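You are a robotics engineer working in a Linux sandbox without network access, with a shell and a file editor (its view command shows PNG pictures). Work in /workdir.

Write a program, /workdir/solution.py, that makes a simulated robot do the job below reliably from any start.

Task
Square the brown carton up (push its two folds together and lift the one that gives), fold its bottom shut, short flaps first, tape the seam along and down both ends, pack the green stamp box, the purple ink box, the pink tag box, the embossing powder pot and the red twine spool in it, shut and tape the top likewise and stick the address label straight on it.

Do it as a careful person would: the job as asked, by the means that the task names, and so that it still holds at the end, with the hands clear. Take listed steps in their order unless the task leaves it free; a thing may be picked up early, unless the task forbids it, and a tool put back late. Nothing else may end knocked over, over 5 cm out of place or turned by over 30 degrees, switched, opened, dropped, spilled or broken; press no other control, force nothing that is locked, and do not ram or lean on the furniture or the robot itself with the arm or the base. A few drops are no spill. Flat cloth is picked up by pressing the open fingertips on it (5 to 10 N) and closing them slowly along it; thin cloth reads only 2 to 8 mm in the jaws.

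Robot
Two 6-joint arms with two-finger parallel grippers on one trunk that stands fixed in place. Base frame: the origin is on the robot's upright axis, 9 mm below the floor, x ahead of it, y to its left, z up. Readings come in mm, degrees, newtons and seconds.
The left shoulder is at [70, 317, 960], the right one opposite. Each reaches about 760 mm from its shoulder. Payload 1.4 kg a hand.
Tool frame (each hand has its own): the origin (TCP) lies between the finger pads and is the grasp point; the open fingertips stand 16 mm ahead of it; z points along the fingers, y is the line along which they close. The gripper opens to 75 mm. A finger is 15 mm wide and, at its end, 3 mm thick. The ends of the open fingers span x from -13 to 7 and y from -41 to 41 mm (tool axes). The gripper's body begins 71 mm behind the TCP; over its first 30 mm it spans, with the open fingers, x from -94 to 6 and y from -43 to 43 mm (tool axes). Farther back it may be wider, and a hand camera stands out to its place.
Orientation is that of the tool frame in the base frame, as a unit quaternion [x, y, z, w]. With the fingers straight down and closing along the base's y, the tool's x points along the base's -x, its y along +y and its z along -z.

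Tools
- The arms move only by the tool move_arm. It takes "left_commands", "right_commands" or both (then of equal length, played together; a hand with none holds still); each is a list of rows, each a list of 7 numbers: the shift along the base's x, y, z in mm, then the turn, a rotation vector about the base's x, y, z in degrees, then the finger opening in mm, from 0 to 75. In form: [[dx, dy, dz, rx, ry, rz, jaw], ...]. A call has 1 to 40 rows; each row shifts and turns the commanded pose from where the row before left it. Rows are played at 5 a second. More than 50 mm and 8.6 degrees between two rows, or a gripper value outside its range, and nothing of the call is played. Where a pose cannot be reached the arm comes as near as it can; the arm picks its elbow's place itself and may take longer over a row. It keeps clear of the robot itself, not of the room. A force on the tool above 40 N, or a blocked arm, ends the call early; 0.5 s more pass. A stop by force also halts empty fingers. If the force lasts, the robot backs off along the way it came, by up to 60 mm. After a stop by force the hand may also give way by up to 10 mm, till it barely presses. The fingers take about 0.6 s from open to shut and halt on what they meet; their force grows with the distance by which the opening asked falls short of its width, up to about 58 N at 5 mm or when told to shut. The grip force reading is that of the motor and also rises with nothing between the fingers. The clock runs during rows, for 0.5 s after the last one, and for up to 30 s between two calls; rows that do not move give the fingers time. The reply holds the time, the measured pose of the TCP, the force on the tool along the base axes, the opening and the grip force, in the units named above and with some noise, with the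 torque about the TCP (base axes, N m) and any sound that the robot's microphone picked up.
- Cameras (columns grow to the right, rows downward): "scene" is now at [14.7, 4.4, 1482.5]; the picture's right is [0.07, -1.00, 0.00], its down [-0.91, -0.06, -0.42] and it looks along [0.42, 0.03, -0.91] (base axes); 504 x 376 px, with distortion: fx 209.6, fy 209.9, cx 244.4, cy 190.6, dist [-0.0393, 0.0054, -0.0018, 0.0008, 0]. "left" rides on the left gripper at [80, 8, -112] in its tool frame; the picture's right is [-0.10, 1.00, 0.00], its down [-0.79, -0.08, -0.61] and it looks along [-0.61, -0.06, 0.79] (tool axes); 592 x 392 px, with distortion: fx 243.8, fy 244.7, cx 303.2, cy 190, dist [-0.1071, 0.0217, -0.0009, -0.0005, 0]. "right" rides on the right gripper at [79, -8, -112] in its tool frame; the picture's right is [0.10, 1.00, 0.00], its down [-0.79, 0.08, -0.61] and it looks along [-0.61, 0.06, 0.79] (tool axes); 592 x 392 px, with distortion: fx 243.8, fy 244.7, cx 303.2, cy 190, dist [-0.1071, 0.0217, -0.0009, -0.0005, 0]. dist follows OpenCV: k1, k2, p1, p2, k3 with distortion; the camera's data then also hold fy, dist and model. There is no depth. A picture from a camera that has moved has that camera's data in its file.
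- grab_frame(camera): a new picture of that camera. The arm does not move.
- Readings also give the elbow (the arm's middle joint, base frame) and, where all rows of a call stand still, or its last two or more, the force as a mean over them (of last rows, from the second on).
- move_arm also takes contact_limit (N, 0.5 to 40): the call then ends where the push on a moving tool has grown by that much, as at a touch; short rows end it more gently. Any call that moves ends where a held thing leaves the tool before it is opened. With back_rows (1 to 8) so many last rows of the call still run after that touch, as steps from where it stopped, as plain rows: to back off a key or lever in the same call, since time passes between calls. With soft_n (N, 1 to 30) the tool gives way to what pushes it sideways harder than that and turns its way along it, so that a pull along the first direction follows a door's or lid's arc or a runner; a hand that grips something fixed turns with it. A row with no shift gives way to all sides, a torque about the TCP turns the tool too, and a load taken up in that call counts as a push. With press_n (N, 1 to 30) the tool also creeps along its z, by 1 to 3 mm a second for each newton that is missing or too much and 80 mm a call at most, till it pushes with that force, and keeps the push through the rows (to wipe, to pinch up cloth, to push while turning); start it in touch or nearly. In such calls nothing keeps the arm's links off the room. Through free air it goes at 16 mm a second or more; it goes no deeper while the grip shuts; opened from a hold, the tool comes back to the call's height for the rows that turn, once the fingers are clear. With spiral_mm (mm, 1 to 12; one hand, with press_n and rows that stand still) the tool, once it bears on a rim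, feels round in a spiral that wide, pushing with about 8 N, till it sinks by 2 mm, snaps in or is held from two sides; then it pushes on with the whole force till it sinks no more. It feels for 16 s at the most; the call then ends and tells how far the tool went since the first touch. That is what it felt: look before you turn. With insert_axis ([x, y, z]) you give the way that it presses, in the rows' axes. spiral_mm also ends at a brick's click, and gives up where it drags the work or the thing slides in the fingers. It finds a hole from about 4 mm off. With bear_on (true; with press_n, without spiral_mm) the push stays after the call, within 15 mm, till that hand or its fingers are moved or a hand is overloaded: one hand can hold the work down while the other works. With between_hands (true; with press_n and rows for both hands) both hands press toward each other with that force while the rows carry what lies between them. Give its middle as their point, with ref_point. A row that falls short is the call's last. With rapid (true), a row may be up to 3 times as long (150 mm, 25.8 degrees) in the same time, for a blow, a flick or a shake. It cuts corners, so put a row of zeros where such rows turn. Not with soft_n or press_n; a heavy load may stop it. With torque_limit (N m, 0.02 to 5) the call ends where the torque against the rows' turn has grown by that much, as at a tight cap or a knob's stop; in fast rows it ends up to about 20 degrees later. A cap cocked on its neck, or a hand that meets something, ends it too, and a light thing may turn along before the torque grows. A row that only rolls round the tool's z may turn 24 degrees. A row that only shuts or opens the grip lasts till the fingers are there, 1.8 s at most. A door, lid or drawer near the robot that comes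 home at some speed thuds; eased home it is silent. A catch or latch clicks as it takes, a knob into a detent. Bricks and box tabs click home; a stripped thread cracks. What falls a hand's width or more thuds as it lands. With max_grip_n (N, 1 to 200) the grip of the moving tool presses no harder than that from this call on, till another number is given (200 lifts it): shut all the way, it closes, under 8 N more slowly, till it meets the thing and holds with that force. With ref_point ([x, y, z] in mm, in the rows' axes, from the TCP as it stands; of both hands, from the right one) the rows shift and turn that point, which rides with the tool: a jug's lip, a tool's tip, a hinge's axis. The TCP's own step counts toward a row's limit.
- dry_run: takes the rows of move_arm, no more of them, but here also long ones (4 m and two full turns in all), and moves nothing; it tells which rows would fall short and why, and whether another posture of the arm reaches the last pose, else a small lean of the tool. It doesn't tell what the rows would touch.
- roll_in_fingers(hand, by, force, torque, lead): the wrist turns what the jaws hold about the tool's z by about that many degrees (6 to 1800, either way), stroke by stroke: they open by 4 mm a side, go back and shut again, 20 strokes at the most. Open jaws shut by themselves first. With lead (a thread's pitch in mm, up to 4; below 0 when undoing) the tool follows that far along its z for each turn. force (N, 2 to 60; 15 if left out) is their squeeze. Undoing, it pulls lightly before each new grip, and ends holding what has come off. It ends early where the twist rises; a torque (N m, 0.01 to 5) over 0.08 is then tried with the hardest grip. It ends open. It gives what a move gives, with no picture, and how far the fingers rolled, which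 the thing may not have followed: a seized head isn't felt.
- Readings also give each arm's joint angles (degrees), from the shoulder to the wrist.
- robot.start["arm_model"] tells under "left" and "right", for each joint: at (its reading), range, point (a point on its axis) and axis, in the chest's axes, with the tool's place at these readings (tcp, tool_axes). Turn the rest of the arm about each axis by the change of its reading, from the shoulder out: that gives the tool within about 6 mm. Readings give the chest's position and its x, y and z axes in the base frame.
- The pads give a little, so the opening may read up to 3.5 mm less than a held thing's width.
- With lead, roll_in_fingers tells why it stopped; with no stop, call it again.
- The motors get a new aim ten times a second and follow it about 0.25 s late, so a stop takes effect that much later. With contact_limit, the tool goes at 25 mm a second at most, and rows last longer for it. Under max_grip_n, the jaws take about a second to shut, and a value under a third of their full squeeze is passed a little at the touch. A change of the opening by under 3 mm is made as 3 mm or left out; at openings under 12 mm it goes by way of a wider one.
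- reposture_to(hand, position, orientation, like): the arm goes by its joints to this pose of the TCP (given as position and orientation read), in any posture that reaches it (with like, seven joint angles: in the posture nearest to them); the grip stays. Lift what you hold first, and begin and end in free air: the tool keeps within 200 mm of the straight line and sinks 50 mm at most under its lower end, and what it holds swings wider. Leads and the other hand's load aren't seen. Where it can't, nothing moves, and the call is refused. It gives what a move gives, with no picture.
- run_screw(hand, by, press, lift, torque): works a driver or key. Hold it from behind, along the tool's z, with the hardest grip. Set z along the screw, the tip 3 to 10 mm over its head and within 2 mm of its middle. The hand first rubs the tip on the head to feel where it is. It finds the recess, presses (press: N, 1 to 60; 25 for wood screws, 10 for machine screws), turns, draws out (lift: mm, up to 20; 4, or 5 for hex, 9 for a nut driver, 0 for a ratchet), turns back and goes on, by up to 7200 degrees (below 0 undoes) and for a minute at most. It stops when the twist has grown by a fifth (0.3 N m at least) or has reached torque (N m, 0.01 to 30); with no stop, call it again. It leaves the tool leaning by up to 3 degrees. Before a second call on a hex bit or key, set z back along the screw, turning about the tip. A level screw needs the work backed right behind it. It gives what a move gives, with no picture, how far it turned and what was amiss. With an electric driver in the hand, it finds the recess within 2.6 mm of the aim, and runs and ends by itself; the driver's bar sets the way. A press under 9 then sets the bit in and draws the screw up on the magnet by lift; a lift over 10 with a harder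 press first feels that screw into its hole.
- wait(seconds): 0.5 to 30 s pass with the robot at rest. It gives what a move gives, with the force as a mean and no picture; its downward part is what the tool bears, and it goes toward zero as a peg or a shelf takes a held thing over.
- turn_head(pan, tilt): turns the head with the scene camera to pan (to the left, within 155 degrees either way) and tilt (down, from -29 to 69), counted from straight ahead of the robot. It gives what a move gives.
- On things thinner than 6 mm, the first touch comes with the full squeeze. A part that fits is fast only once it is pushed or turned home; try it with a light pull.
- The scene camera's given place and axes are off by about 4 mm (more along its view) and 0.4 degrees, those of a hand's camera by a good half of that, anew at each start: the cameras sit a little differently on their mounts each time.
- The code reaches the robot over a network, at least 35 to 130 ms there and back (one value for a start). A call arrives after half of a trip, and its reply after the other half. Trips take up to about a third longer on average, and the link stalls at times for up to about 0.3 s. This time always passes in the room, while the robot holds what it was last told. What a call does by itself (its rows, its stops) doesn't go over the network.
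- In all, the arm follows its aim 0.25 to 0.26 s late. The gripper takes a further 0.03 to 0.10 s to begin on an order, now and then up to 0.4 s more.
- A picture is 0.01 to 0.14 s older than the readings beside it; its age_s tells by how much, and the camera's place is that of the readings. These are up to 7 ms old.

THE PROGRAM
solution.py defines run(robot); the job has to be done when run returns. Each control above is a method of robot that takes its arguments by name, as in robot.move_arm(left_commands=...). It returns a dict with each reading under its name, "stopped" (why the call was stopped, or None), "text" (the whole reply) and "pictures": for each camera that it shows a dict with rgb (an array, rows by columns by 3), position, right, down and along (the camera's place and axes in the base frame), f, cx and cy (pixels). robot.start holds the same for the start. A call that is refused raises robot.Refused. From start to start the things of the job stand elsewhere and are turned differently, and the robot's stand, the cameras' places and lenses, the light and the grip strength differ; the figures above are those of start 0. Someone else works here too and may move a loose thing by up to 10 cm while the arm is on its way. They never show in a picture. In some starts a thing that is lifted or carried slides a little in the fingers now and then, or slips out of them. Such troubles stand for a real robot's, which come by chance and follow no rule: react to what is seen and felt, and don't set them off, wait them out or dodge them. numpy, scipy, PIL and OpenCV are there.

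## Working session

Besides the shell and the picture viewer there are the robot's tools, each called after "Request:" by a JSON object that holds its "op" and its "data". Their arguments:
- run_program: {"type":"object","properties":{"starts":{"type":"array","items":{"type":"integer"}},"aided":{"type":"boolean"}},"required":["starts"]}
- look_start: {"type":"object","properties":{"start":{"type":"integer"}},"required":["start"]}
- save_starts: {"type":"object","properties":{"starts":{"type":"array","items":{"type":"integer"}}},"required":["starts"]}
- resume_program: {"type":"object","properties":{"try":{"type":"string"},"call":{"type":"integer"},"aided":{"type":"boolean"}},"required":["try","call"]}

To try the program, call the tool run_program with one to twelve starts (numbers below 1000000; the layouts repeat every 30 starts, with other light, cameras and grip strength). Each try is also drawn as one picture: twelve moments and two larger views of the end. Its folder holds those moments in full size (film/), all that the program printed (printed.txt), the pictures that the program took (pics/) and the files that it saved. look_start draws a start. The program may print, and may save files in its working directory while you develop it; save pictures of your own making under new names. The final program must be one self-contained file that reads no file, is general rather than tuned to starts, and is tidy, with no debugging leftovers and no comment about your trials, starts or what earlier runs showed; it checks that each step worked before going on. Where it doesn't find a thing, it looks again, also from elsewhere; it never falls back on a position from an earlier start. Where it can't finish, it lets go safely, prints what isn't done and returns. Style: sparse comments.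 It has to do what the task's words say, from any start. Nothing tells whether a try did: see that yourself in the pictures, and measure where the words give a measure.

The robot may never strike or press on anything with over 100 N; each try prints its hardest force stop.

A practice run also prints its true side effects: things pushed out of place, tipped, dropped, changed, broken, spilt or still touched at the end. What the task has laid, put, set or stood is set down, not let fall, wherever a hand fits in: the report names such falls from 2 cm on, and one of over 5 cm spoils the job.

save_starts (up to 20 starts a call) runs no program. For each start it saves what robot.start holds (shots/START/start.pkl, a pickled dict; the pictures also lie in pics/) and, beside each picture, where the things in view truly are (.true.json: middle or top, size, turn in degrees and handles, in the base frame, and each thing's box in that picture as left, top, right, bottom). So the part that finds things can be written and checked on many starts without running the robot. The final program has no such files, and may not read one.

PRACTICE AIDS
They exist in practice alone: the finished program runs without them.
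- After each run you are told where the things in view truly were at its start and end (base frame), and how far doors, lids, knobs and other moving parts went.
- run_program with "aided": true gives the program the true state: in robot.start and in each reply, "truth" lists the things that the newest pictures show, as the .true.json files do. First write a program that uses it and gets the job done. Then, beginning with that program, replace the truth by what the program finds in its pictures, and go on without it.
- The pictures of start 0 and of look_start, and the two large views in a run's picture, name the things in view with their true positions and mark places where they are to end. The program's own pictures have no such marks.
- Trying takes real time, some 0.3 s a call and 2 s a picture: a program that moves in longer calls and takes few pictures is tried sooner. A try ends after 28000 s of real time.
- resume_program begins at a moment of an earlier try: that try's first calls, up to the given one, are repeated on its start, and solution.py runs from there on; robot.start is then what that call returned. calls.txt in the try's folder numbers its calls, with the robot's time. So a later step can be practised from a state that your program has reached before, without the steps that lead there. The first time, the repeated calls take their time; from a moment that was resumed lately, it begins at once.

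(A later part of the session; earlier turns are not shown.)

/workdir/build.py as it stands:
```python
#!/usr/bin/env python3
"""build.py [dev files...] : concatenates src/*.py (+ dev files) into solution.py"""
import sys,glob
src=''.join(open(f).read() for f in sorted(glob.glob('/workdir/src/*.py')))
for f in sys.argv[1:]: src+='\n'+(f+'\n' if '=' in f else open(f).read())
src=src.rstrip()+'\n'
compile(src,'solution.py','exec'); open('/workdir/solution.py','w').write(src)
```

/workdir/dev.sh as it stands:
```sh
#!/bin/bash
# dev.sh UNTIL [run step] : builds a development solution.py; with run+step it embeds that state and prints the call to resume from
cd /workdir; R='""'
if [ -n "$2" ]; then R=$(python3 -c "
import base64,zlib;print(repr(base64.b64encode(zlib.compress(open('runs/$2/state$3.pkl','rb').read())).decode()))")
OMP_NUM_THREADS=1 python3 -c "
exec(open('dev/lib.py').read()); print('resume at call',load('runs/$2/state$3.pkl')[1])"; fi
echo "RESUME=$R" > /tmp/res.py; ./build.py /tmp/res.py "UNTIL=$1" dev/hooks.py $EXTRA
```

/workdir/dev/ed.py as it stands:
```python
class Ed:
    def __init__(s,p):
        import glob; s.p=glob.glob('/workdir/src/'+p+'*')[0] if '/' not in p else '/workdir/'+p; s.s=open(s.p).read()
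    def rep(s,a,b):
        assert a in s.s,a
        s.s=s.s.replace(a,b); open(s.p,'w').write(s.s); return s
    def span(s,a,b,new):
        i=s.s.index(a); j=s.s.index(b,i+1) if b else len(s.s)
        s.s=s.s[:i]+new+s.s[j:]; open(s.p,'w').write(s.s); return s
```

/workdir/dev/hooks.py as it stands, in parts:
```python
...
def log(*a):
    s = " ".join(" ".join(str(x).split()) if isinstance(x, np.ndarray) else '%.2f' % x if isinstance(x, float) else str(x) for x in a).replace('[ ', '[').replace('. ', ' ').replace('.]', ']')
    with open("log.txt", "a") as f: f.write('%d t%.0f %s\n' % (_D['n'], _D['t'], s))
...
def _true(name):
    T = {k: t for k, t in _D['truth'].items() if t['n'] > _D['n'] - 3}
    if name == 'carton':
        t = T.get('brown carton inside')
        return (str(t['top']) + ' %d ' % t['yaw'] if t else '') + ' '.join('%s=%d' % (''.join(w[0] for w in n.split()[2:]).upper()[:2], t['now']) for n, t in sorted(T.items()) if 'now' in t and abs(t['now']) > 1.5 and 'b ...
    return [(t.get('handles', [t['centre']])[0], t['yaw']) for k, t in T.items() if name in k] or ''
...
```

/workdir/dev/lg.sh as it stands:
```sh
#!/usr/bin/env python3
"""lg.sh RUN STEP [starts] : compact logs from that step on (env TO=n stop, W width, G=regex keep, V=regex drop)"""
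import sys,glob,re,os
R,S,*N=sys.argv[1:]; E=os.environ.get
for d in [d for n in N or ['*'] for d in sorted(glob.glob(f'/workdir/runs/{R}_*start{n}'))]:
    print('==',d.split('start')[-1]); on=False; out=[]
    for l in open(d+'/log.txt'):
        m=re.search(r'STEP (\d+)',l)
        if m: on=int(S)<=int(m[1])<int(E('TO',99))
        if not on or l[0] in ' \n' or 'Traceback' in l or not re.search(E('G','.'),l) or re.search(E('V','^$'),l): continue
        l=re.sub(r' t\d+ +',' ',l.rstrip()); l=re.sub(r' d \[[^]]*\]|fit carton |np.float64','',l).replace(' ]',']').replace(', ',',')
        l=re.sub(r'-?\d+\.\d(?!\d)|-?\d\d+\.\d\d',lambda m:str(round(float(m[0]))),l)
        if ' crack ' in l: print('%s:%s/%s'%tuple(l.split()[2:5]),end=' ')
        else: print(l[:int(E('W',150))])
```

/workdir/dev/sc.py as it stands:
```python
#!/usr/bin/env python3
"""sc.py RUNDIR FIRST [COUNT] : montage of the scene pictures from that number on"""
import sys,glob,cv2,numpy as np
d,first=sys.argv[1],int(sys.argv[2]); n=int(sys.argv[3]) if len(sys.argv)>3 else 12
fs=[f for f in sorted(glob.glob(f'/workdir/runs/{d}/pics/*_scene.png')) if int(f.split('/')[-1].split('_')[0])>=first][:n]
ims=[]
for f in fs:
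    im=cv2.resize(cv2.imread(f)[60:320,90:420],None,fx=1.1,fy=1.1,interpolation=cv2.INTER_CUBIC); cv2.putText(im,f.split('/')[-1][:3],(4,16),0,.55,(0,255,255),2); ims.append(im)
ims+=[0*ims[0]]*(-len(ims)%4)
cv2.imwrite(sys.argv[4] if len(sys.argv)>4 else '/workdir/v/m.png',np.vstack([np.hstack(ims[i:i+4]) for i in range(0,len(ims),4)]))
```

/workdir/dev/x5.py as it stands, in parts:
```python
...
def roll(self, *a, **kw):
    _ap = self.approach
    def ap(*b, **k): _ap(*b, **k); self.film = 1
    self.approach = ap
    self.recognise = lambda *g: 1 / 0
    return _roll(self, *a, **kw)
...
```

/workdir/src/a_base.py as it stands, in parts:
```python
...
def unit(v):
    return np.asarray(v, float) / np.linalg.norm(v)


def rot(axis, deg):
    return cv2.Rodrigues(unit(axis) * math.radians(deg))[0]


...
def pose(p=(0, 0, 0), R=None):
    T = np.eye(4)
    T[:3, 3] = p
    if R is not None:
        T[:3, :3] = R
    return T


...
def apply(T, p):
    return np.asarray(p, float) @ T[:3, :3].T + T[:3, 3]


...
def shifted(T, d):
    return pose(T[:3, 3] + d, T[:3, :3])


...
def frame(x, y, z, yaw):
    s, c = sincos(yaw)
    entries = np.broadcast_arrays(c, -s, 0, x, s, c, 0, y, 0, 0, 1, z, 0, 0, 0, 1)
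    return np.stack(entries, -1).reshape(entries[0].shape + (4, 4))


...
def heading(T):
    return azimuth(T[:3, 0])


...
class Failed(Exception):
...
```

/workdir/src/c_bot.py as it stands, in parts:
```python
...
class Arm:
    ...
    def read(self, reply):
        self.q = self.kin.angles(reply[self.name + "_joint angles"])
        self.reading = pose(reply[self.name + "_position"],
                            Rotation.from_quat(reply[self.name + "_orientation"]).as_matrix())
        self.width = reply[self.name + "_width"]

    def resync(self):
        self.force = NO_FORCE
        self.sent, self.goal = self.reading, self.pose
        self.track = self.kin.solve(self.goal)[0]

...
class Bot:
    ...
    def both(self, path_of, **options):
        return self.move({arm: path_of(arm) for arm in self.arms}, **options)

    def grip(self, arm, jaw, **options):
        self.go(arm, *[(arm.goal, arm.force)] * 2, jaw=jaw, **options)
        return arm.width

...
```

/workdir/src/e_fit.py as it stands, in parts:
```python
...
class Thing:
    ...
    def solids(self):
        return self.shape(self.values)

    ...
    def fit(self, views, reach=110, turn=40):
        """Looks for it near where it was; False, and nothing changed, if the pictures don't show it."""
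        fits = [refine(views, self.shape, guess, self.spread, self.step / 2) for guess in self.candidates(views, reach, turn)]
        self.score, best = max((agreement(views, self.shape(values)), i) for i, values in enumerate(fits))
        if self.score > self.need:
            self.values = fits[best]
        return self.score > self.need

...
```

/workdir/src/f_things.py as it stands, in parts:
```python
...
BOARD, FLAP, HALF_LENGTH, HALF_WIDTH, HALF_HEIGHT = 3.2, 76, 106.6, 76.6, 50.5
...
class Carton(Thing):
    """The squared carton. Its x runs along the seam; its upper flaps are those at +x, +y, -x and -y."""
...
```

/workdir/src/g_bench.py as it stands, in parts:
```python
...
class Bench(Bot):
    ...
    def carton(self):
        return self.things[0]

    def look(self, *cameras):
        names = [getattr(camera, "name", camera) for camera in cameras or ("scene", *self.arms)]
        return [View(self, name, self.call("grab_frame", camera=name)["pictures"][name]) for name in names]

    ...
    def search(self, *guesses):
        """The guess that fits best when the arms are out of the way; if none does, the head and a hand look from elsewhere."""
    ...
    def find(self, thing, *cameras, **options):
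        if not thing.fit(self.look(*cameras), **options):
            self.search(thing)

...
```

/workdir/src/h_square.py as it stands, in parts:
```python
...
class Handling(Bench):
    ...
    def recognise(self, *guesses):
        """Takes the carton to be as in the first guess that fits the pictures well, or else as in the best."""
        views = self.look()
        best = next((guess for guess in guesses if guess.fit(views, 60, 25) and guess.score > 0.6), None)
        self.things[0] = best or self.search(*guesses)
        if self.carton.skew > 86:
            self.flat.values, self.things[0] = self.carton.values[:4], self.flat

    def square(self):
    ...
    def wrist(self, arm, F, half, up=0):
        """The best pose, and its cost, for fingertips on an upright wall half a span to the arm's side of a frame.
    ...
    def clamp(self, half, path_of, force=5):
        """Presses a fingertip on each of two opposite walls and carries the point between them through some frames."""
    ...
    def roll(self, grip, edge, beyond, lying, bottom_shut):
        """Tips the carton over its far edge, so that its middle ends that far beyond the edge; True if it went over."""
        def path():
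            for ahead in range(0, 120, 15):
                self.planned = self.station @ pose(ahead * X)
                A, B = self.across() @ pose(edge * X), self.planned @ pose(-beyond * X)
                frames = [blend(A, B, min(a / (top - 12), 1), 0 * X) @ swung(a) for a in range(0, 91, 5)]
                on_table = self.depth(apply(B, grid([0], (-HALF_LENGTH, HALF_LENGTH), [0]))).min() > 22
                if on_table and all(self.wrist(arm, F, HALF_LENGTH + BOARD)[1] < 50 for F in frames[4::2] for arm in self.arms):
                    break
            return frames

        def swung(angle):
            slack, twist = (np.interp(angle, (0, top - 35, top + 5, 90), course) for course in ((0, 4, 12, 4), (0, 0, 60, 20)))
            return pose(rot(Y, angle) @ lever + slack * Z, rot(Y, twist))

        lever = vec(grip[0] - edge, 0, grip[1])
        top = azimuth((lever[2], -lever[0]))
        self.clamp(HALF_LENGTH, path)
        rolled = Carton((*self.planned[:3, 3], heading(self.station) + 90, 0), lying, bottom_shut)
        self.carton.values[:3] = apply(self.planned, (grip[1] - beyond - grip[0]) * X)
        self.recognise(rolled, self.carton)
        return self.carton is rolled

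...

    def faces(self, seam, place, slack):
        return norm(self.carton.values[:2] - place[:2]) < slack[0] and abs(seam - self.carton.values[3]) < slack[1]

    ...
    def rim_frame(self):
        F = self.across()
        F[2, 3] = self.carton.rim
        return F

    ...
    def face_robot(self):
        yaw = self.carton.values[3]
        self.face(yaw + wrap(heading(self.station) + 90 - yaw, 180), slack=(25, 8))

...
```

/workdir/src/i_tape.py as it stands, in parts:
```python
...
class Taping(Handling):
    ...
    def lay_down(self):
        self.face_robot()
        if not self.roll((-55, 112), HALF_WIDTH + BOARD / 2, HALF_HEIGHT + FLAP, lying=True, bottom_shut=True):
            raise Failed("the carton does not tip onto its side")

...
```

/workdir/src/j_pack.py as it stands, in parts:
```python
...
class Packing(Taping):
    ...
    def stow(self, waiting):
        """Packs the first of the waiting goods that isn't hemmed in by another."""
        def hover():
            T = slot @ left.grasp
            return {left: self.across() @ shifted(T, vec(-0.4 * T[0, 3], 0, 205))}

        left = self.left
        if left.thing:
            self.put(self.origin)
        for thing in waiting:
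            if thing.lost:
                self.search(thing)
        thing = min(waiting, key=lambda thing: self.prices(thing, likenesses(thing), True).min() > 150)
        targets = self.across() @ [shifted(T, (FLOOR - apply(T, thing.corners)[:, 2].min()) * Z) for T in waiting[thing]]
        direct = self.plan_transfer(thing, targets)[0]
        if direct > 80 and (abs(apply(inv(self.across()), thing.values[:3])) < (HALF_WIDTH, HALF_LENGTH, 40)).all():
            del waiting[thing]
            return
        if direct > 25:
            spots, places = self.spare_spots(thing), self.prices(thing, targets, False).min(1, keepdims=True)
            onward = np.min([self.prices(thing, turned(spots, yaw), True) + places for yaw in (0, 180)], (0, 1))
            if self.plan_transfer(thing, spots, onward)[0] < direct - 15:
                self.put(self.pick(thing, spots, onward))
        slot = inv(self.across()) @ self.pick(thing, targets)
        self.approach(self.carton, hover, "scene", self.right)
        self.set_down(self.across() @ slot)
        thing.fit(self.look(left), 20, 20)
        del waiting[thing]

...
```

```bash
cd /workdir && W=200 dev/lg.sh 080 5 | tail -15; dev/sc.py 080_start128 298 12 v/a.png; ls runs/080_start128/pics | grep scene.png | tr '\n' ' '; echo; for f in runs/07[0-6]*/log.txt runs/06[3-9]*/log.txt; do awk '/STEP 2/{on=1} /STEP 3/{on=0} on&&/clamp/{getline; printf "%s ", $NF}' $f; done; echo; for f in runs/07[3-6]*/log.txt; do awk '/STEP 5/{on=1} /STEP 6/{on=0} on&&/clamp/{a=b; c=$0; getline; b=c" "$0} END{print a}' $f | sed 's/.*clamp//; s/[0-9]* t[0-9]* *fit carton//; s/ d \[/ d[/' | cut -c1-150; done
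```

```text
271 clamp [0 108 0] [-3 -109 0]
273 ok 0.78 [451 14 742 -90 0 89 84 89 78] [460,13,912] 90 BB=90 FB=90
275 ok 0.77 [451 14 742 -90 0 89 83 89 77] [460,13,912] 90 BB=90 FB=90
279 film [372 124 869] [370 -95 871] [442,13,920] 91 BB=90 FB=90 ('',[512,13,866]) ('ba',[360,12,885]) ('le',[437,-94,876])
281 film [346 123 889] [343 -96 890] [422,11,927] 90 BB=90 FB=90 ('',[483,12,863]) ('ba',[336,11,906]) ('le',[410,-95,884])
283 film [327 122 901] [327 -97 902] [409,12,929] 91 BB=90 FB=90 ('',[461,13,857]) ('ba',[321,11,920]) ('le',[392,-95,888])
285 film [308 122 911] [310 -98 912] [394,12,927] 91 BB=90 FB=90 ('',[434,13,847]) ('ba',[306,10,932]) ('le',[372,-95,889])
287 film [296 122 918] [298 -98 919] [384,12,918] 91 BB=90 FB=90 ('',[407,13,832]) ('ba',[298,10,941]) ('le',[354,-95,885])
289 film [308 122 922] [309 -98 921] [361,12,851] 90 BB=90 FB=90 ('',[310,13,778]) ('ba',[324,11,931]) ('le',[317,-95,853])
291 film [327 123 925] [328 -97 924] [371,13,848] 90 BB=90 FB=90 ('',[311,14,783]) ('ba',[344,12,933]) ('le',[327,-94,856])
293 film [358 123 923] [359 -97 922] [410,12,851] 90 BB=90 FB=90 ('',[357,13,780]) ('ba',[374,12,933]) ('le',[366,-95,855])
295 film [387 123 912] [389 -96 913] [450,13,849] 91 BB=90 FB=90 ('',[408,13,771]) ('ba',[403,12,924]) ('le',[407,-95,847])
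297 film [416 123 895] [416 -96 896] [481,12,836] 90 BB=90 FB=90 ('',[445,13,755]) ('ba',[429,12,908]) ('le',[437,-94,831])
298 clamp [-1 110 7] [-4 -110 8]
ZeroDivisionError: division by zero
300_scene.png 305_scene.png 307_scene.png 312_scene.png 314_scene.png 318_scene.png 320_scene.png 322_scene.png 324_scene.png 326_scene.png 328_scene.png 330_scene.png 332_scene.png 334_scene.png 336_scene.png 
LW=79 LW=86 LW=85 LW=87 LW=84 LW=83 LW=83 LW=88 LW=86 LW=77 LW=86 -88 LW=84 LW=84 LW=85 LW=85 LW=87 LW=83 LW=86 LW=84 LW=86 LW=85 LW=84 LW=85 LW=85 LW=85 LW=86 LW=83 LW=84 LW=82 LW=85 LW=87 -75 LW=83 LW=86 LW=81 LW=86 LW=84 LW=85 LW=82 LW=86 LW=84 LW=85 LW=85 LW=85 LW=86 
 [0.7 110.4 2.6] [-1 -109.5 1.2]  ok 0.72 [501.4 -72.6 747.4 83.1 0.3 -0.5 -2.1 0 -1.8] d[-3.6 2.4 0.1 0.4] BB=90 FB=90
 [-0.4 110.3 0.6] [1.1 -108.5 1.3]  ok 0.70 [491.5 79.5 725.5 97.9 0.4 0 -2.1 1.1 -1.6] d[-3.1 -1.2 -0.7 0.6] BB=90 FB=90
 [-2.4 109.8 4.1] [0.3 -111.6 5.7]  ok 0.70 [518.3 30.5 735.1 95.7 0.7 -0.9 -3 -1.2 -0.7] d[-1.6 -2.7 -0.6 1.7] BB=90 FB=90
 [-1.4 111.9 4.6] [1.6 -107.6 4.3]  ok 0.72 [460.3 70.7 738.9 96.1 0.4 -0.5 -2.2 -0.4 -0.2] d[-4.7 0.7 -1.1 0.2] BB=90
 [-0 110.3 2.8] [1.7 -109 0.4]  ok 0.75 [437 60.1 744.4 95.2 0.3 -0.1 -2.4 -1.2 -1.8] d[-3 0.1 -0.4 0.2] BB=90 FB=90
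 [0 109.1 1.5] [-0.5 -109.8 3.3]  ok 0.72 [475 -44.4 731.4 85.8 0.3 -0.1 -1.7 1.4 -0.8] d[-5 0.6 -0.9 -0.2] BB=90 FB=90
 [-0 109.4 3.8] [1.6 -110.3 0.9]  ok 0.75 [437.7 118.1 737.2 101 0.5 -1.3 -2.2 -1 0.1] d[-2.3 -1.9 -1.1 0 ] BB=90 FB=90

 [-2.4 109 7.2] [0.1 -109.2 4 ]  ok 0.71 [476.7 119.7 742.8 101.7 0.7 -0.7 -2.2 -0.3 -3.1] d[-2.7 -1.3 0.7 0.2] BB=90 FB=90


 [-0.3 110.7 -0.3] [0.7 -108.9 2.6]  ok 0.72 [436.3 -43.7 733.8 86.8 0.1 -0.3 -1.8 -1 -1.1] d[-3.7 1.3 0.3 0.6] BB=90 FB=90
 [-1 111.1 1.1] [2.9 -107.8 -1.1]  ok 0.72 [463.3 70.8 739.6 96.8 0.8 0.4 -1.7 2 -0.6] d[-6.7 0.8 -1.1 0.9] BB=90 FB=90
 [3.5 111.7 4.2] [2.5 -108.1 1.7]  ok 0.65 [520.2 34.3 737.9 93 1 -1.1 -1.7 0.1 -0.2] d[0.3 1.7 -0.3 -0.3] [568.0, 38.0, 819.0] 93 BB=90 FB=90

 [-0.5 112.1 3.9] [-0 -108.9 3.4]  ok 0.72 [453.7 57.2 744.4 96.6 0.8 -0.4 -2.2 -0.9 -0.7] d[-1.2 0.7 -0.2 1.1] BB=90 FB=90
 [0 111 4.7] [-0.5 -107.8 1.9]  ok 0.67 [476.5 78.6 735.3 97.2 0.8 -0.2 -1.8 -0.3 -2.8] d[-3.3 -0.3 -0 -0.1] BB=90 FB=89
 [0.8 109.4 0.1] [-2.1 -109.6 1.9]  ok 0.74 [464.4 14.8 730.9 90.9 0.5 -0.4 -2 -0 -1.3] d[-5.6 -0.7 -0.5 -0.8] BB=90 FB=90
 [2.9 110.8 4.5] [2.9 -109.3 4.6]  ok 0.68 [519.4 33.3 745.3 91.9 0.6 -1 -2.2 2.6 -0.3] d[-0.5 0.8 -0.5 -1.2] BB=89 FB=89
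 [0.7 111.1 0.8] [3.2 -107.7 0.3]  ok 0.72 [463.2 70.4 739 97 0.8 -0 -2.1 0.5 -0.3] d[-6.8 0.4 -1.7 1.1] BB=90 FB=90
 [0.5 110 5.6] [-2.2 -108.4 2.9]  ok 0.74 [447.9 25.4 742.6 91.8 1.1 -0.1 -0.9 0.9 -1.1] d[-7.1 0.4 -1.6 -0.7] FB=90
 [1.8 109.2 4.4] [-2.7 -109.9 3.2]  ok 0.71 [481.8 50.2 746.9 92.9 0.7 -0.3 -2.1 -0.8 -2 ] d[-3.1 -2.1 0.4 -1.5] BB=90 FB=90
 [2.7 110.3 1.8] [-1.4 -108.7 2.7]  ok 0.73 [448.1 13.9 744.8 89.9 0.4 0.2 -2.6 1.8 -2.2] d[-6.9 -1.1 0.2 -1.1] BB=90
 [-2.8 107.9 7.4] [0.4 -111.2 9.5]  ok 0.75 [491.4 13.7 731.9 92.7 0.1 -0.1 -3.3 -0.3 -1 ] d[-8.6 -2.4 -0.3 1.4] BB=90 FB=89
 [0.4 109.4 1.9] [0.3 -110 -0.5]  ok 0.72 [448.2 14.4 735.9 91.7 0.7 -0.2 -1.8 2 -1.2] d[-6.8 -0.6 -1.3 -0 ] BB=90 FB=90
 [-0.8 111.1 5.5] [-0.5 -107.9 7.1]  ok 0.73 [450 15.4 746.1 91.1 0.2 0.3 -1.7 -1.6 0.6] d[-5 0.4 0 -0.2] BB=90 FB=90
 [-1.9 108.9 5.9] [1.7 -109.3 2.2]  ok 0.74 [481.4 78.2 729.1 97.1 0.9 -0.2 -2.3 2.2 -0.9] d[-3.4 -0.4 0.1 0.3] BB=90 FB=90
```

View /workdir/v/a.png

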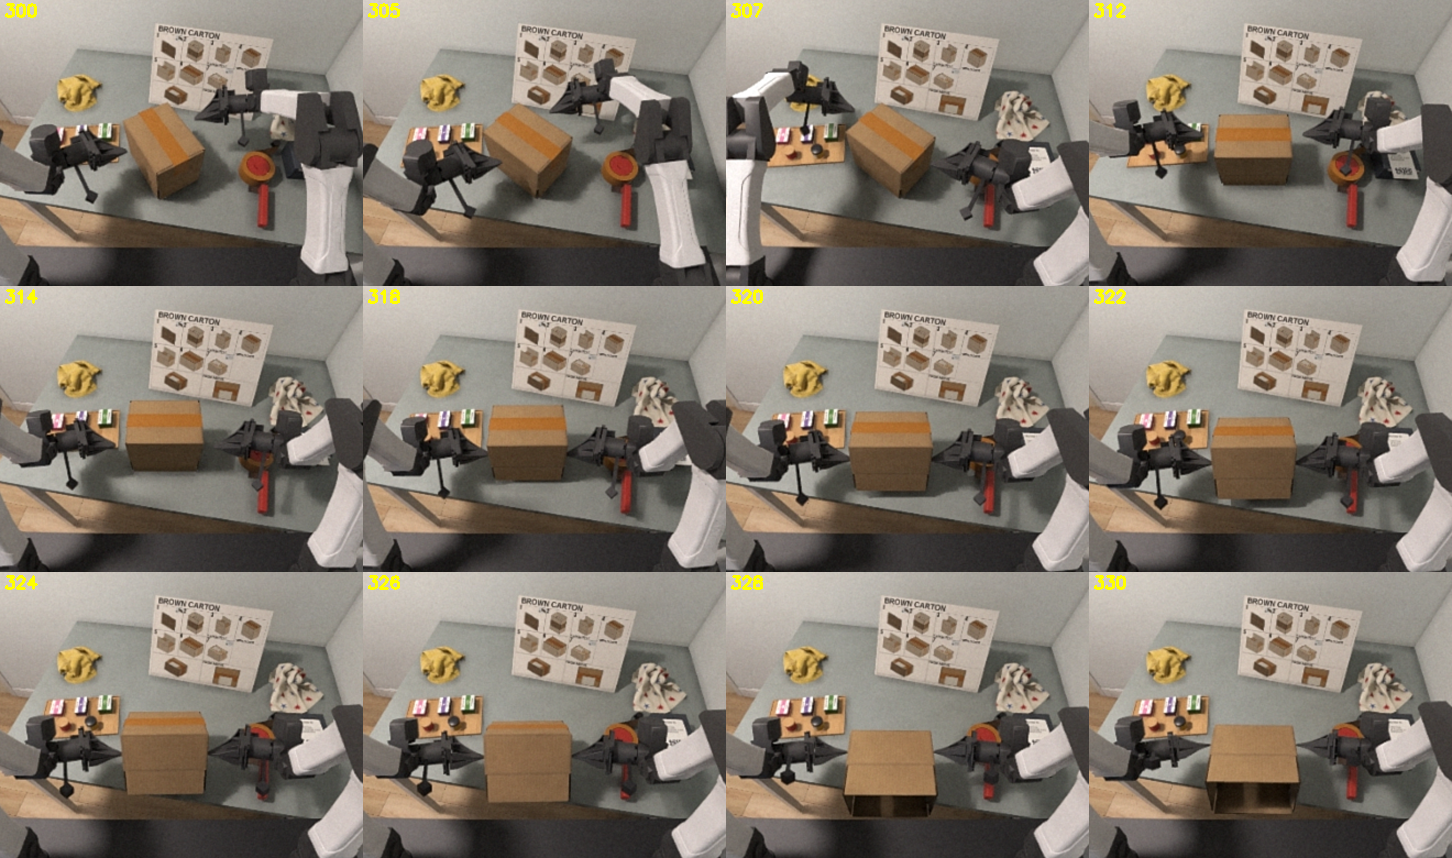

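```bash
cd /workdir && python3 - <<'EOF'
exec(open('/workdir/dev/ed.py').read())
Ed('h_').rep('''min(a / (top - 12), 1), 0 * X)''','''min(a / drawn_back, 1), 0 * X)''').rep('''            slack, twist = (np.interp(angle, (0, top - 35, top + 5, 90), course) for course in ((0, 4, 12, 4), (0, 0, 60, 20)))
            return pose(rot(Y, angle) @ lever + slack * Z, rot(Y, twist))
''','''            pull, lift, twist = (np.interp(angle, (0, top - 35, top + 5, 90), course)
                                 for course in ((0, 0, 0, 14), (0, 4, 12, 7), (0, 0, 60, 20)))
            return pose(rot(Y, angle) @ lever + (pull, 0, lift), rot(Y, twist))
''').span('''        self.clamp(HALF_LENGTH, path)
''','''    def faces(''','''        drawn_back = top + 8 if lying else top - 12
        self.clamp(HALF_LENGTH, path, 6.5 if bottom_shut else 5)
        rolled = [Carton((*self.planned[:3, 3], heading(self.station) + 90, skew), lying, bottom_shut)
                  for skew in ([0] if bottom_shut else [0, -15, -28])]
        self.carton.values[:3] = apply(self.planned, (grip[1] - beyond - grip[0]) * X)
        self.recognise(*rolled, self.carton)
        return self.carton in rolled

    def stand_up(self):
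        """If the table's friction holds it out of square, it is lifted once so that it springs back."""
        if self.carton.lying and self.carton.skew > 9:
            self.square()
        if self.carton.lying and not self.roll((-35, 83), 125, 78, lying=False, bottom_shut=False):
            raise Failed("the carton does not tip onto its flaps")
        if abs(self.carton.skew) > 12:
            self.clamp(HALF_LENGTH, lambda: [shifted(self.rim_frame(), z * Z) for z in (-24, -12, -12, -22)], 3.5)
            self.recognise(Carton((*self.carton.values[:4], -4), lying=False), self.carton)
            self.face_robot()

''')
Ed('i_').rep("self.roll((-55, 112),","self.roll((-42, 130),")
EOF
grep -n "grab_frame" runs/077_start134/calls.txt | sed -n '60,90p' | cut -d: -f2 | cut -d' ' -f1 | tr '\n' ' '; sed -n 128,145p runs/077_start134/calls.txt
```

```text
96 100 101 102 104 105 106 110 111 112 114 115 116 128 129 130 132 138 139 140 144 145 146 149 152 153 154 157 160 161 162 128 207.1 s grab_frame
129 207.3 s grab_frame
130 207.4 s grab_frame
131 213.0 s move_arm
132 213.1 s grab_frame
133 215.2 s move_arm
134 217.2 s move_arm
135 227.1 s move_arm
136 229.1 s move_arm
137 231.8 s move_arm
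138 232.0 s grab_frame
139 232.1 s grab_frame
140 232.2 s grab_frame
141 235.6 s move_arm
142 238.6 s move_arm
143 239.8 s turn_head
144 239.9 s grab_frame
145 240.0 s grab_frame
```

```bash
cd /workdir && cat > dev/x6.py <<'EOF'
_clamp = Handling.clamp
def clamp(self, half, path_of, *a):
    Handling.clamp = _clamp; path_of()
    for arm in self.arms: arm.read(self.robot.start); arm.resync()
Handling.clamp = clamp
EOF
EXTRA=dev/x6.py ./dev.sh 3 078_start134 2
```

```text
resume at call 97
```

Request:
{"op": "resume_program", "data": {"try": "077_start134", "call": 137, "aided": true}}

```text
start 134: the program ran to its end; ended at 442 s after 115 calls; force stops 0; side effects: none; picture: runs/081_start134/film.png
truly, at the start (base frame, mm): brown carton middle [430.0, 125.0, 740.0], turned -66.0 degrees; green stamp box middle [523.0, 412.0, 759.0], turned -81.0 degrees; brown carton inside top [389.0, 107.0, 817.0], turned -66.0 degrees; purple ink box middle [436.0, 398.0, 757.0], turned -81.0 degrees; pink tag box middle [347.0, 384.0, 755.0], turned -81.0 degrees; embossing powder pot middle [494.0, 324.0, 763.0], turned -81.0 degrees; red twine spool middle [400.0, 309.0, 764.0], turned -81.0 degrees; address label middle [448.0, -401.0, 813.0], turned -80.0 degrees; brown carton back bottom flap middle [409.0, -48.0, 749.0], turned to 0.0 degrees (shut 90.0, open 0.0); brown carton front bottom flap middle [349.0, 90.0, 740.0], turned to 0.0 degrees (shut 90.0, open 0.0); brown carton left bottom flap middle [340.0, 119.0, 746.0], turned to 0.0 degrees (shut 90.0, open 0.0); brown carton back wall middle [490.0, -12.0, 749.0], turned to 178.0 degrees (shut 90.0, open 0.0); brown carton left wall middle [418.0, 153.0, 746.0], turned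 to 2.0 degrees (shut 90.0, open 0.0); red tape gun middle [446.0, -212.0, 767.0], turned 9.0 degrees; brown carton left top flap middle [496.0, 187.0, 746.0], turned to 0.0 degrees (shut 90.0, open 0.0); brown carton back top flap middle [572.0, 24.0, 749.0], turned to 0.0 degrees (shut 90.0, open 0.0)
truly, at the end (base frame, mm): brown carton middle [348.0, 27.0, 865.0], turned -97.0 degrees; green stamp box middle [523.0, 412.0, 759.0], turned -81.0 degrees; brown carton inside top [424.0, 18.0, 909.0], turned -97.0 degrees; purple ink box middle [436.0, 398.0, 757.0], turned -81.0 degrees; pink tag box middle [347.0, 384.0, 755.0], turned -81.0 degrees; embossing powder pot middle [494.0, 324.0, 763.0], turned -81.0 degrees; red twine spool middle [400.0, 309.0, 764.0], turned -81.0 degrees; address label middle [448.0, -401.0, 813.0], turned -80.0 degrees; brown carton back bottom flap middle [501.0, 6.0, 954.0], turned to -1.1 degrees (shut 90.0, open 0.0); brown carton left bottom flap middle [435.0, 115.0, 949.0], turned to 10.8 degrees (shut 90.0, open 0.0); brown carton right bottom flap middle [416.0, -55.0, 927.0], turned to 65.8 degrees (shut 90.0, open 0.0); brown carton back wall middle [500.0, 6.0, 865.0], turned to 91.5 degrees (shut 90.0, open 0.0); brown carton right wall middle [412.0, -90.0, 865.0], turned to 88.5 degrees (shut 90.0, open 0.0); brown carton front bottom flap middle [347.0, 27.0, 954.0], turned to -1.4 degrees (shut 90.0, open 0.0); brown carton left wall middle [436.0, 122.0, 865.0], turned to 88.5 degrees (shut 90.0, open 0.0); brown carton right top flap middle [412.0, -90.0, 780.0], turned to 0.5 degrees (shut 90.0, open 0.0)
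truly, parts that move: brown carton back bottom flap turns from 90 (shut) to 0 (open) degrees: 0 at the start, -5.7 to 3.1 on the way, -1.1 at the end; brown carton front bottom flap turns from 90 (shut) to 0 (open) degrees: 0 at the start, -4.2 to 0.1 on the way, -1.4 at the end; brown carton left bottom flap turns from 90 (shut) to 0 (open) degrees: 0 at the start, 0 to 23.7 on the way, 10.8 at the end; brown carton back wall turns from 90 (shut) to 0 (open) degrees: 178 at the start, 45 to 178 on the way, 91.5 at the end; brown carton left wall turns from 90 (shut) to 0 (open) degrees: 2 at the start, 2 to 135 on the way, 88.5 at the end; brown carton left top flap turns from 90 (shut) to 0 (open) degrees: 0 at the start, 0 to 0 on the way, 0 at the end; brown carton back top flap turns from 90 (shut) to 0 (open) degrees: 0 at the start, -5.9 to 0.6 on the way, -1 at the end; brown carton front top flap turns from 90 (shut) to 0 (open) degrees: 0 at the start, 0 to 11.4 on the way, 1.1 at the end
FAILED 3 212 Failed('the long flaps do not stay folded')
```

```bash
cd /workdir && W=200 dev/lg.sh 081 2
```

```text
== 134
97 STEP 2 stand it bottom up
100 ok 0.40 [462 27 737 81 1 0 1 0 3] [416,52,909] -73 LW=64
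100 ok 0.60 [409 29 738 111 -23 -0 1 -2 -1] [416,52,909] -73 LW=64
100 ok 0.77 [414 24 737 107 -25 0 0 -1 0] [416,52,909] -73 LW=64
102 ok 0.73 [412 25 739 107 -25 2 0 -1 0] [416,52,909] -73 LW=64
105 clamp [1 110 4] [-2 -110 3]
109 ok 0.52 [412 30 738 108 -18 3 1 -2 2] [415,48,909] -72 LW=67
109 ok 0.77 [413 23 738 108 -23 0 0 -2 -1] [415,48,909] -72 LW=67
111 ok 0.74 [413 24 739 108 -22 2 0 -1 0] [415,48,909] -72 LW=67
114 clamp [0 109 4] [-1 -110 4]
116 ok 0.70 [449 16 740 92 -20 1 0 0 -1] [459,38,909] -88 LW=69
116 STEP 3 fold its bottom shut
118 ok 0.77 [448 17 739 92 -20 1 0 0 -2] [459,38,909] -88 LW=69
119 short [-4 83 48] [0 -82 51] 165
124 NO 0.39 [448 17 738 92 -20 67 0 67 -2] [443,-34,909] -86 BB=-3 LB=14 LW=87 RB=65
131 ok 0.39 [435 -23 739 94 -10 67 -2 68 -5] [443,-34,909] -86 BB=-3 LB=14 LW=87 RB=65
133 ok 0.64 [437 -32 739 94 -3 67 -1 66 -5] [443,-34,909] -86 BB=-3 LB=14 LW=87 RB=65
136 clamp [1 110 6] [-1 -110 4]
138 ok 0.76 [452 19 738 92 -5 67 0 66 -5] [458,21,909] -88 LB=14 LW=85 RB=65
142 ok 0.71 [452 19 738 92 -5 67 1 64 -6] [458,21,909] -88 BB=-3 LB=14 LW=85 RB=65
146 holder [-31 0 -10]
148 long [39 -111 74]
153 ok 0.74 [427 18 738 87 -3 75 -1 64 -4] [433,16,909] -94 BB=-2 LB=14 LW=87 RB=65
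157 ok 0.73 [428 18 738 87 -3 74 0 64 -5] [433,16,909] -94 BB=-2 LB=14 LW=87 RB=65
161 holder [-30 -2 -12]
163 long [41 -111 75]
168 ok 0.76 [400 18 737 83 -2 14 0 64 -6] [406,16,909] -97 BB=-3 LB=14 LW=87 RB=65
170 ok 0.75 [400 17 737 83 -2 14 0 65 -5] [406,16,909] -97 BB=-3 LB=14 LW=87 RB=65
173 clamp [2 110 5] [-1 -109 4]
175 ok 0.73 [451 19 738 92 -5 14 0 65 -5] [458,20,909] -88 LB=14 LW=85 RB=65
179 ok 0.76 [452 19 737 92 -4 13 0 64 -6] [458,20,909] -88 BB=-3 LB=14 LW=85 RB=65
183 holder [-32 28 -16]
185 long [33 -109 75]
190 ok 0.77 [421 23 737 83 -1 11 -2 64 -2] [427,19,909] -97 LB=11 RB=65
192 ok 0.72 [421 22 738 83 -1 12 -1 65 -2] [427,19,909] -97 LB=11 RB=65
195 clamp [0 110 4] [-2 -109 4]
197 ok 0.75 [449 19 738 92 -3 12 0 65 -2] [455,19,909] -88 LB=11 LW=86 RB=65
201 ok 0.78 [450 19 737 92 -3 11 0 64 -3] [455,19,909] -88 LB=11 LW=86 RB=65
205 holder [-35 29 -14]
207 long [34 -110 75]
212 ok 0.78 [418 21 738 84 -1 11 -1 64 -2] [424,18,909] -97 LB=10 LW=88 RB=65
<run_path>.Failed: the long flaps do not stay folded
```

```bash
cd /workdir && python3 - <<'EOF'
exec(open('/workdir/dev/ed.py').read())
Ed('h_').span('''    def stand_up(self):''','''    def faces(''','''    def stand_up(self):
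        if self.carton.lying and self.carton.skew > 9:
            self.square()
        if self.carton.lying and not self.roll((-35, 83), 125, 78, lying=False, bottom_shut=False):
            raise Failed("the carton does not tip onto its flaps")
        if self.carton.skew < -11:
            self.square_again()

    def square_again(self):
        """Squeezes the standing carton along its longer diagonal, past square, so that the creases set anew."""
        def at(arm, skew, push=0, out=0, up=0):
            F = self.rim_frame() @ pose(-30 * Z)
            wall = F @ pose(arm.side * HALF_LENGTH * Y, rot(Z, skew)) @ pose(-50 * arm.side * X)
            return self.wrist(arm, wall, BOARD + out, up)[0], push * unit((F - wall)[:3, 3])

        self.face_robot()
        self.approach(self.carton, lambda: {arm: at(arm, self.carton.skew, 0, 32, 25)[0] for arm in self.arms}, "scene")
        stages = np.linspace((self.carton.skew, 0), (46, 5), 14)
        self.both(lambda arm: [at(arm, stages[0, 0], 0, 14)], speed=18)
        self.both(lambda arm: [at(arm, *stage) for stage in stages], speed=6)
        log("  again", self.span()); self.look("scene"); log(_true("carton"))
        self.both(lambda arm: [at(arm, *stage) for stage in np.linspace(stages[-1], (-10, 0), 10)], speed=10)
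        self.both(lambda arm: [at(arm, -10, 0, 32, 25)], speed=12)
        self.recognise(Carton((*self.carton.values[:4], -4), lying=False), self.carton)
        if self.carton.skew < -13:
            raise Failed("the carton does not stay square")
        self.face_robot()

''')
Ed('g_').rep('''            self.search(thing)

    def approach''','''            self.search(thing)
            thing.fit(self.look(*cameras), **options)

    def approach''')
EOF
OMP_NUM_THREADS=1 python3 - <<'EOF'
exec(open('/workdir/dev/lib.py').read())
c=Carton((450,0,740,90,-25),False); print([s.pose[:2,3] for s in c.solids[5::2]], c.solids[5].pose[:2,:2])
F=frame(450,0,740,0); print(apply(F@pose(HALF_LENGTH*Y,rot(Z,-25)),-50*X))
EOF
EXTRA=dev/x6.py ./dev.sh 3 078_start134 2
```

```text
[array([450. , 106.6]), array([380.6,  32.4]), array([ 450. , -106.6]), array([519.4, -32.4])] [[ 0.4 -0.9]
 [ 0.9  0.4]]
[404.7 127.7 740. ]
resume at call 97
```

Request:
{"op": "resume_program", "data": {"try": "077_start134", "call": 137, "aided": true}}

```text
start 134: the program ran to its end; ended at 321 s after 49 calls; force stops 0; side effects: none; picture: runs/082_start134/film.png
truly, at the start (base frame, mm): brown carton middle [430.0, 125.0, 740.0], turned -66.0 degrees; green stamp box middle [523.0, 412.0, 759.0], turned -81.0 degrees; brown carton inside top [389.0, 107.0, 817.0], turned -66.0 degrees; purple ink box middle [436.0, 398.0, 757.0], turned -81.0 degrees; pink tag box middle [347.0, 384.0, 755.0], turned -81.0 degrees; embossing powder pot middle [494.0, 324.0, 763.0], turned -81.0 degrees; red twine spool middle [400.0, 309.0, 764.0], turned -81.0 degrees; address label middle [448.0, -401.0, 813.0], turned -80.0 degrees; brown carton back bottom flap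 middle [409.0, -48.0, 749.0], turned to 0.0 degrees (shut 90.0, open 0.0); brown carton front bottom flap middle [349.0, 90.0, 740.0], turned to 0.0 degrees (shut 90.0, open 0.0); brown carton left bottom flap middle [340.0, 119.0, 746.0], turned to 0.0 degrees (shut 90.0, open 0.0); brown carton back wall middle [490.0, -12.0, 749.0], turned to 178.0 degrees (shut 90.0, open 0.0); brown carton left wall middle [418.0, 153.0, 746.0], turned to 2.0 degrees (shut 90.0, open 0.0); red tape gun middle [446.0, -212.0, 767.0], turned 9.0 degrees; brown carton left top flap middle [496.0, 187.0, 746.0], turned to 0.0 degrees (shut 90.0, open 0.0); brown carton back top flap middle [572.0, 24.0, 749.0], turned to 0.0 degrees (shut 90.0, open 0.0)
truly, at the end (base frame, mm): brown carton middle [366.0, 3.0, 865.0], turned -85.0 degrees; green stamp box middle [523.0, 412.0, 759.0], turned -81.0 degrees; purple ink box middle [436.0, 398.0, 757.0], turned -81.0 degrees; pink tag box middle [347.0, 384.0, 755.0], turned -81.0 degrees; embossing powder pot middle [494.0, 324.0, 763.0], turned -81.0 degrees; red twine spool middle [400.0, 309.0, 764.0], turned -81.0 degrees; address label middle [448.0, -401.0, 813.0], turned -80.0 degrees; brown carton front bottom flap middle [393.0, 5.0, 942.0], turned to 45.0 degrees (shut 90.0, open 0.0); brown carton right bottom flap middle [449.0, -59.0, 914.0], turned to 86.9 degrees (shut 90.0, open 0.0); brown carton back bottom flap middle [493.0, 13.0, 943.0], turned to 44.4 degrees (shut 90.0, open 0.0); brown carton left bottom flap middle [436.0, 78.0, 913.0], turned to 86.9 degrees (shut 90.0, open 0.0); brown carton right wall middle [453.0, -97.0, 865.0], turned to 89.5 degrees (shut 90.0, open 0.0); brown carton left wall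 middle [433.0, 116.0, 865.0], turned to 89.5 degrees (shut 90.0, open 0.0); brown carton back wall middle [519.0, 16.0, 865.0], turned to 90.5 degrees (shut 90.0, open 0.0); brown carton right top flap middle [452.0, -97.0, 780.0], turned to 0.0 degrees (shut 90.0, open 0.0); brown carton front top flap middle [367.0, 3.0, 776.0], turned to 1.3 degrees (shut 90.0, open 0.0)
truly, parts that move: brown carton back bottom flap turns from 90 (shut) to 0 (open) degrees: 0 at the start, 0 to 90.7 on the way, 44.4 at the end; brown carton front bottom flap turns from 90 (shut) to 0 (open) degrees: 0 at the start, -0.2 to 90.3 on the way, 45 at the end; brown carton left bottom flap turns from 90 (shut) to 0 (open) degrees: 0 at the start, 0 to 97.9 on the way, 86.9 at the end; brown carton back wall turns from 90 (shut) to 0 (open) degrees: 178 at the start, 45 to 178 on the way, 90.5 at the end; brown carton left wall turns from 90 (shut) to 0 (open) degrees: 2 at the start, 2 to 135 on the way, 89.5 at the end; brown carton left top flap turns from 90 (shut) to 0 (open) degrees: 0 at the start, 0 to 0 on the way, 0 at the end; brown carton back top flap turns from 90 (shut) to 0 (open) degrees: 0 at the start, 0 to 1.4 on the way, 1.4 at the end; brown carton right bottom flap turns from 90 (shut) to 0 (open) degrees: 0 at the start, 0 to 97.7 on the way, 86.9 at the end
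reached 4 146 320.9
```

```bash
cd /workdir && W=200 dev/lg.sh 082 2; cat > dev/x7.py <<'EOF'
_su = Handling.stand_up
def stand_up(self):
    Handling.stand_up = _su
    for arm in self.arms: arm.read(self.robot.start); arm.resync()
    self.find(self.carton); _su(self)
Handling.stand_up = stand_up
EOF
EXTRA=dev/x7.py ./dev.sh 2 078_start134 2; sed -n 113,119p runs/077_start127/calls.txt
```

```text
== 134
97 STEP 2 stand it bottom up
100 ok 0.40 [462 26 737 81 1 0 1 0 3] [416,52,909] -73 LW=64
100 ok 0.58 [409 29 738 112 -23 0 0 -2 -1] [416,52,909] -73 LW=64
100 ok 0.78 [414 24 737 107 -25 0 0 -1 0] [416,52,909] -73 LW=64
102 ok 0.74 [412 25 739 107 -25 2 0 -1 0] [416,52,909] -73 LW=64
105 clamp [0 110 4] [-1 -110 2]
107 ok 0.72 [450 16 739 92 -20 1 -1 0 -1] [460,38,909] -88 LW=69
109 ok 0.74 [450 16 739 92 -21 1 -1 0 -1] [460,38,909] -88 LW=69
111 again 168
112 [478,-40,910] -90 LW=135
117 ok 0.75 [448 18 736 94 7 1 0 -2 -2] [454,4,909] -86 LW=97
117 STEP 3 fold its bottom shut
119 ok 0.68 [447 18 739 94 6 0 0 -1 0] [454,4,909] -86 LW=97
120 short [-2 74 48] [-5 -74 48] 147
125 ok 0.74 [444 18 738 95 0 70 2 69 -2] [451,12,909] -85 LB=70 RB=71
129 ok 0.76 [445 17 737 95 0 69 2 70 -2] [451,12,909] -85 LB=70 RB=71
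133 holder [-30 1 -10]
135 long [3 -108 5]
140 ok 0.75 [445 18 737 96 0 85 0 94 43] [451,12,909] -85 BB=44 LB=87 RB=85
142 long [-18 -108 8]
146 ok 0.75 [438 14 738 95 0 88 45 89 44] [443,10,909] -85 BB=44 FB=45 LB=86 RB=86
resume at call 97
113 178.2 s move_arm
114 180.3 s move_arm
115 180.3 s grab_frame
116 180.5 s grab_frame
117 180.5 s grab_frame
118 186.0 s move_arm
119 186.0 s grab_frame
```

Request:
{"op": "resume_program", "data": {"try": "077_start134", "call": 130, "aided": true}}

```text
start 134: the program ran to its end; ended at 251 s after 23 calls; force stops 0; side effects: none; picture: runs/083_start134/film.png
truly, at the start (base frame, mm): brown carton middle [430.0, 125.0, 740.0], turned -66.0 degrees; green stamp box middle [523.0, 412.0, 759.0], turned -81.0 degrees; brown carton inside top [389.0, 107.0, 817.0], turned -66.0 degrees; purple ink box middle [436.0, 398.0, 757.0], turned -81.0 degrees; pink tag box middle [347.0, 384.0, 755.0], turned -81.0 degrees; embossing powder pot middle [494.0, 324.0, 763.0], turned -81.0 degrees; red twine spool middle [400.0, 309.0, 764.0], turned -81.0 degrees; address label middle [448.0, -401.0, 813.0], turned -80.0 degrees; brown carton back bottom flap middle [409.0, -48.0, 749.0], turned to 0.0 degrees (shut 90.0, open 0.0); brown carton front bottom flap middle [349.0, 90.0, 740.0], turned to 0.0 degrees (shut 90.0, open 0.0); brown carton left bottom flap middle [340.0, 119.0, 746.0], turned to 0.0 degrees (shut 90.0, open 0.0); brown carton back wall middle [490.0, -12.0, 749.0], turned to 178.0 degrees (shut 90.0, open 0.0); brown carton left wall middle [418.0, 153.0, 746.0], turned to 2.0 degrees (shut 90.0, open 0.0); red tape gun middle [446.0, -212.0, 767.0], turned 9.0 degrees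; brown carton left top flap middle [496.0, 187.0, 746.0], turned to 0.0 degrees (shut 90.0, open 0.0); brown carton back top flap middle [572.0, 24.0, 749.0], turned to 0.0 degrees (shut 90.0, open 0.0)
truly, at the end (base frame, mm): brown carton middle [366.0, 2.0, 865.0], turned -82.0 degrees; green stamp box middle [523.0, 412.0, 759.0], turned -81.0 degrees; brown carton inside top [442.0, 13.0, 909.0], turned -82.0 degrees; purple ink box middle [436.0, 398.0, 757.0], turned -81.0 degrees; pink tag box middle [347.0, 384.0, 755.0], turned -81.0 degrees; embossing powder pot middle [494.0, 324.0, 763.0], turned -81.0 degrees; red twine spool middle [400.0, 309.0, 764.0], turned -81.0 degrees; address label middle [448.0, -401.0, 813.0], turned -80.0 degrees; brown carton right bottom flap middle [455.0, -83.0, 950.0], turned to -0.0 degrees (shut 90.0, open 0.0); brown carton left bottom flap middle [425.0, 128.0, 950.0], turned to 0.0 degrees (shut 90.0, open 0.0); brown carton right wall middle [455.0, -83.0, 865.0], turned to 97.1 degrees (shut 90.0, open 0.0); brown carton left wall middle [425.0, 128.0, 865.0], turned to 97.1 degrees (shut 90.0, open 0.0); brown carton right top flap middle [455.0, -83.0, 780.0], turned to 0.0 degrees (shut 90.0, open 0.0); brown carton left top flap middle [425.0, 128.0, 780.0], turned to 0.0 degrees (shut 90.0, open 0.0); red tape gun middle [448.0, -210.0, 767.0], turned 7.0 degrees; brown carton front bottom flap middle [366.0, 3.0, 954.0], turned to 0.1 degrees (shut 90.0, open 0.0)
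truly, parts that move: brown carton back bottom flap turns from 90 (shut) to 0 (open) degrees: 0 at the start, 0 to 0 on the way, 0 at the end; brown carton front bottom flap turns from 90 (shut) to 0 (open) degrees: 0 at the start, 0 to 0.1 on the way, 0.1 at the end; brown carton left bottom flap turns from 90 (shut) to 0 (open) degrees: 0 at the start, 0 to 0 on the way, 0 at the end; brown carton back wall turns from 90 (shut) to 0 (open) degrees: 178 at the start, 45 to 178 on the way, 82.9 at the end; brown carton left wall turns from 90 (shut) to 0 (open) degrees: 2 at the start, 2 to 135 on the way, 97.1 at the end; brown carton left top flap turns from 90 (shut) to 0 (open) degrees: 0 at the start, 0 to 0 on the way, 0 at the end; brown carton back top flap turns from 90 (shut) to 0 (open) degrees: 0 at the start, 0 to 0 on the way, 0 at the end; brown carton front top flap turns from 90 (shut) to 0 (open) degrees: 0 at the start, 0 to 0.8 on the way, 0.7 at the end
reached 3 120 250.1
```

```bash
cd /workdir && W=200 dev/lg.sh 083 2
```

```text
== 134
97 STEP 2 stand it bottom up
100 ok 0.67 [410 90 740 -102 3 -1 0 2 2] [372,99,817] -102 LW=86
102 ok 0.60 [410 90 738 -101 3 -2 0 1 1] LW=86
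106 clamp [-6 107 2] [-4 -107 2]
110 ok 0.40 [466 24 738 84 -8 2 0 0 1] [448,48,909] -82 LW=68
110 ok 0.75 [441 24 737 98 -22 0 0 0 -1] [448,48,909] -82 LW=68
112 ok 0.74 [439 24 740 98 -22 1 0 0 -1] [448,48,909] -82 LW=68
114 again 166
115 [468,-30,909] -86 LW=135
120 ok 0.75 [434 28 737 99 7 3 1 -2 -1] [442,13,909] -82 LW=97
```

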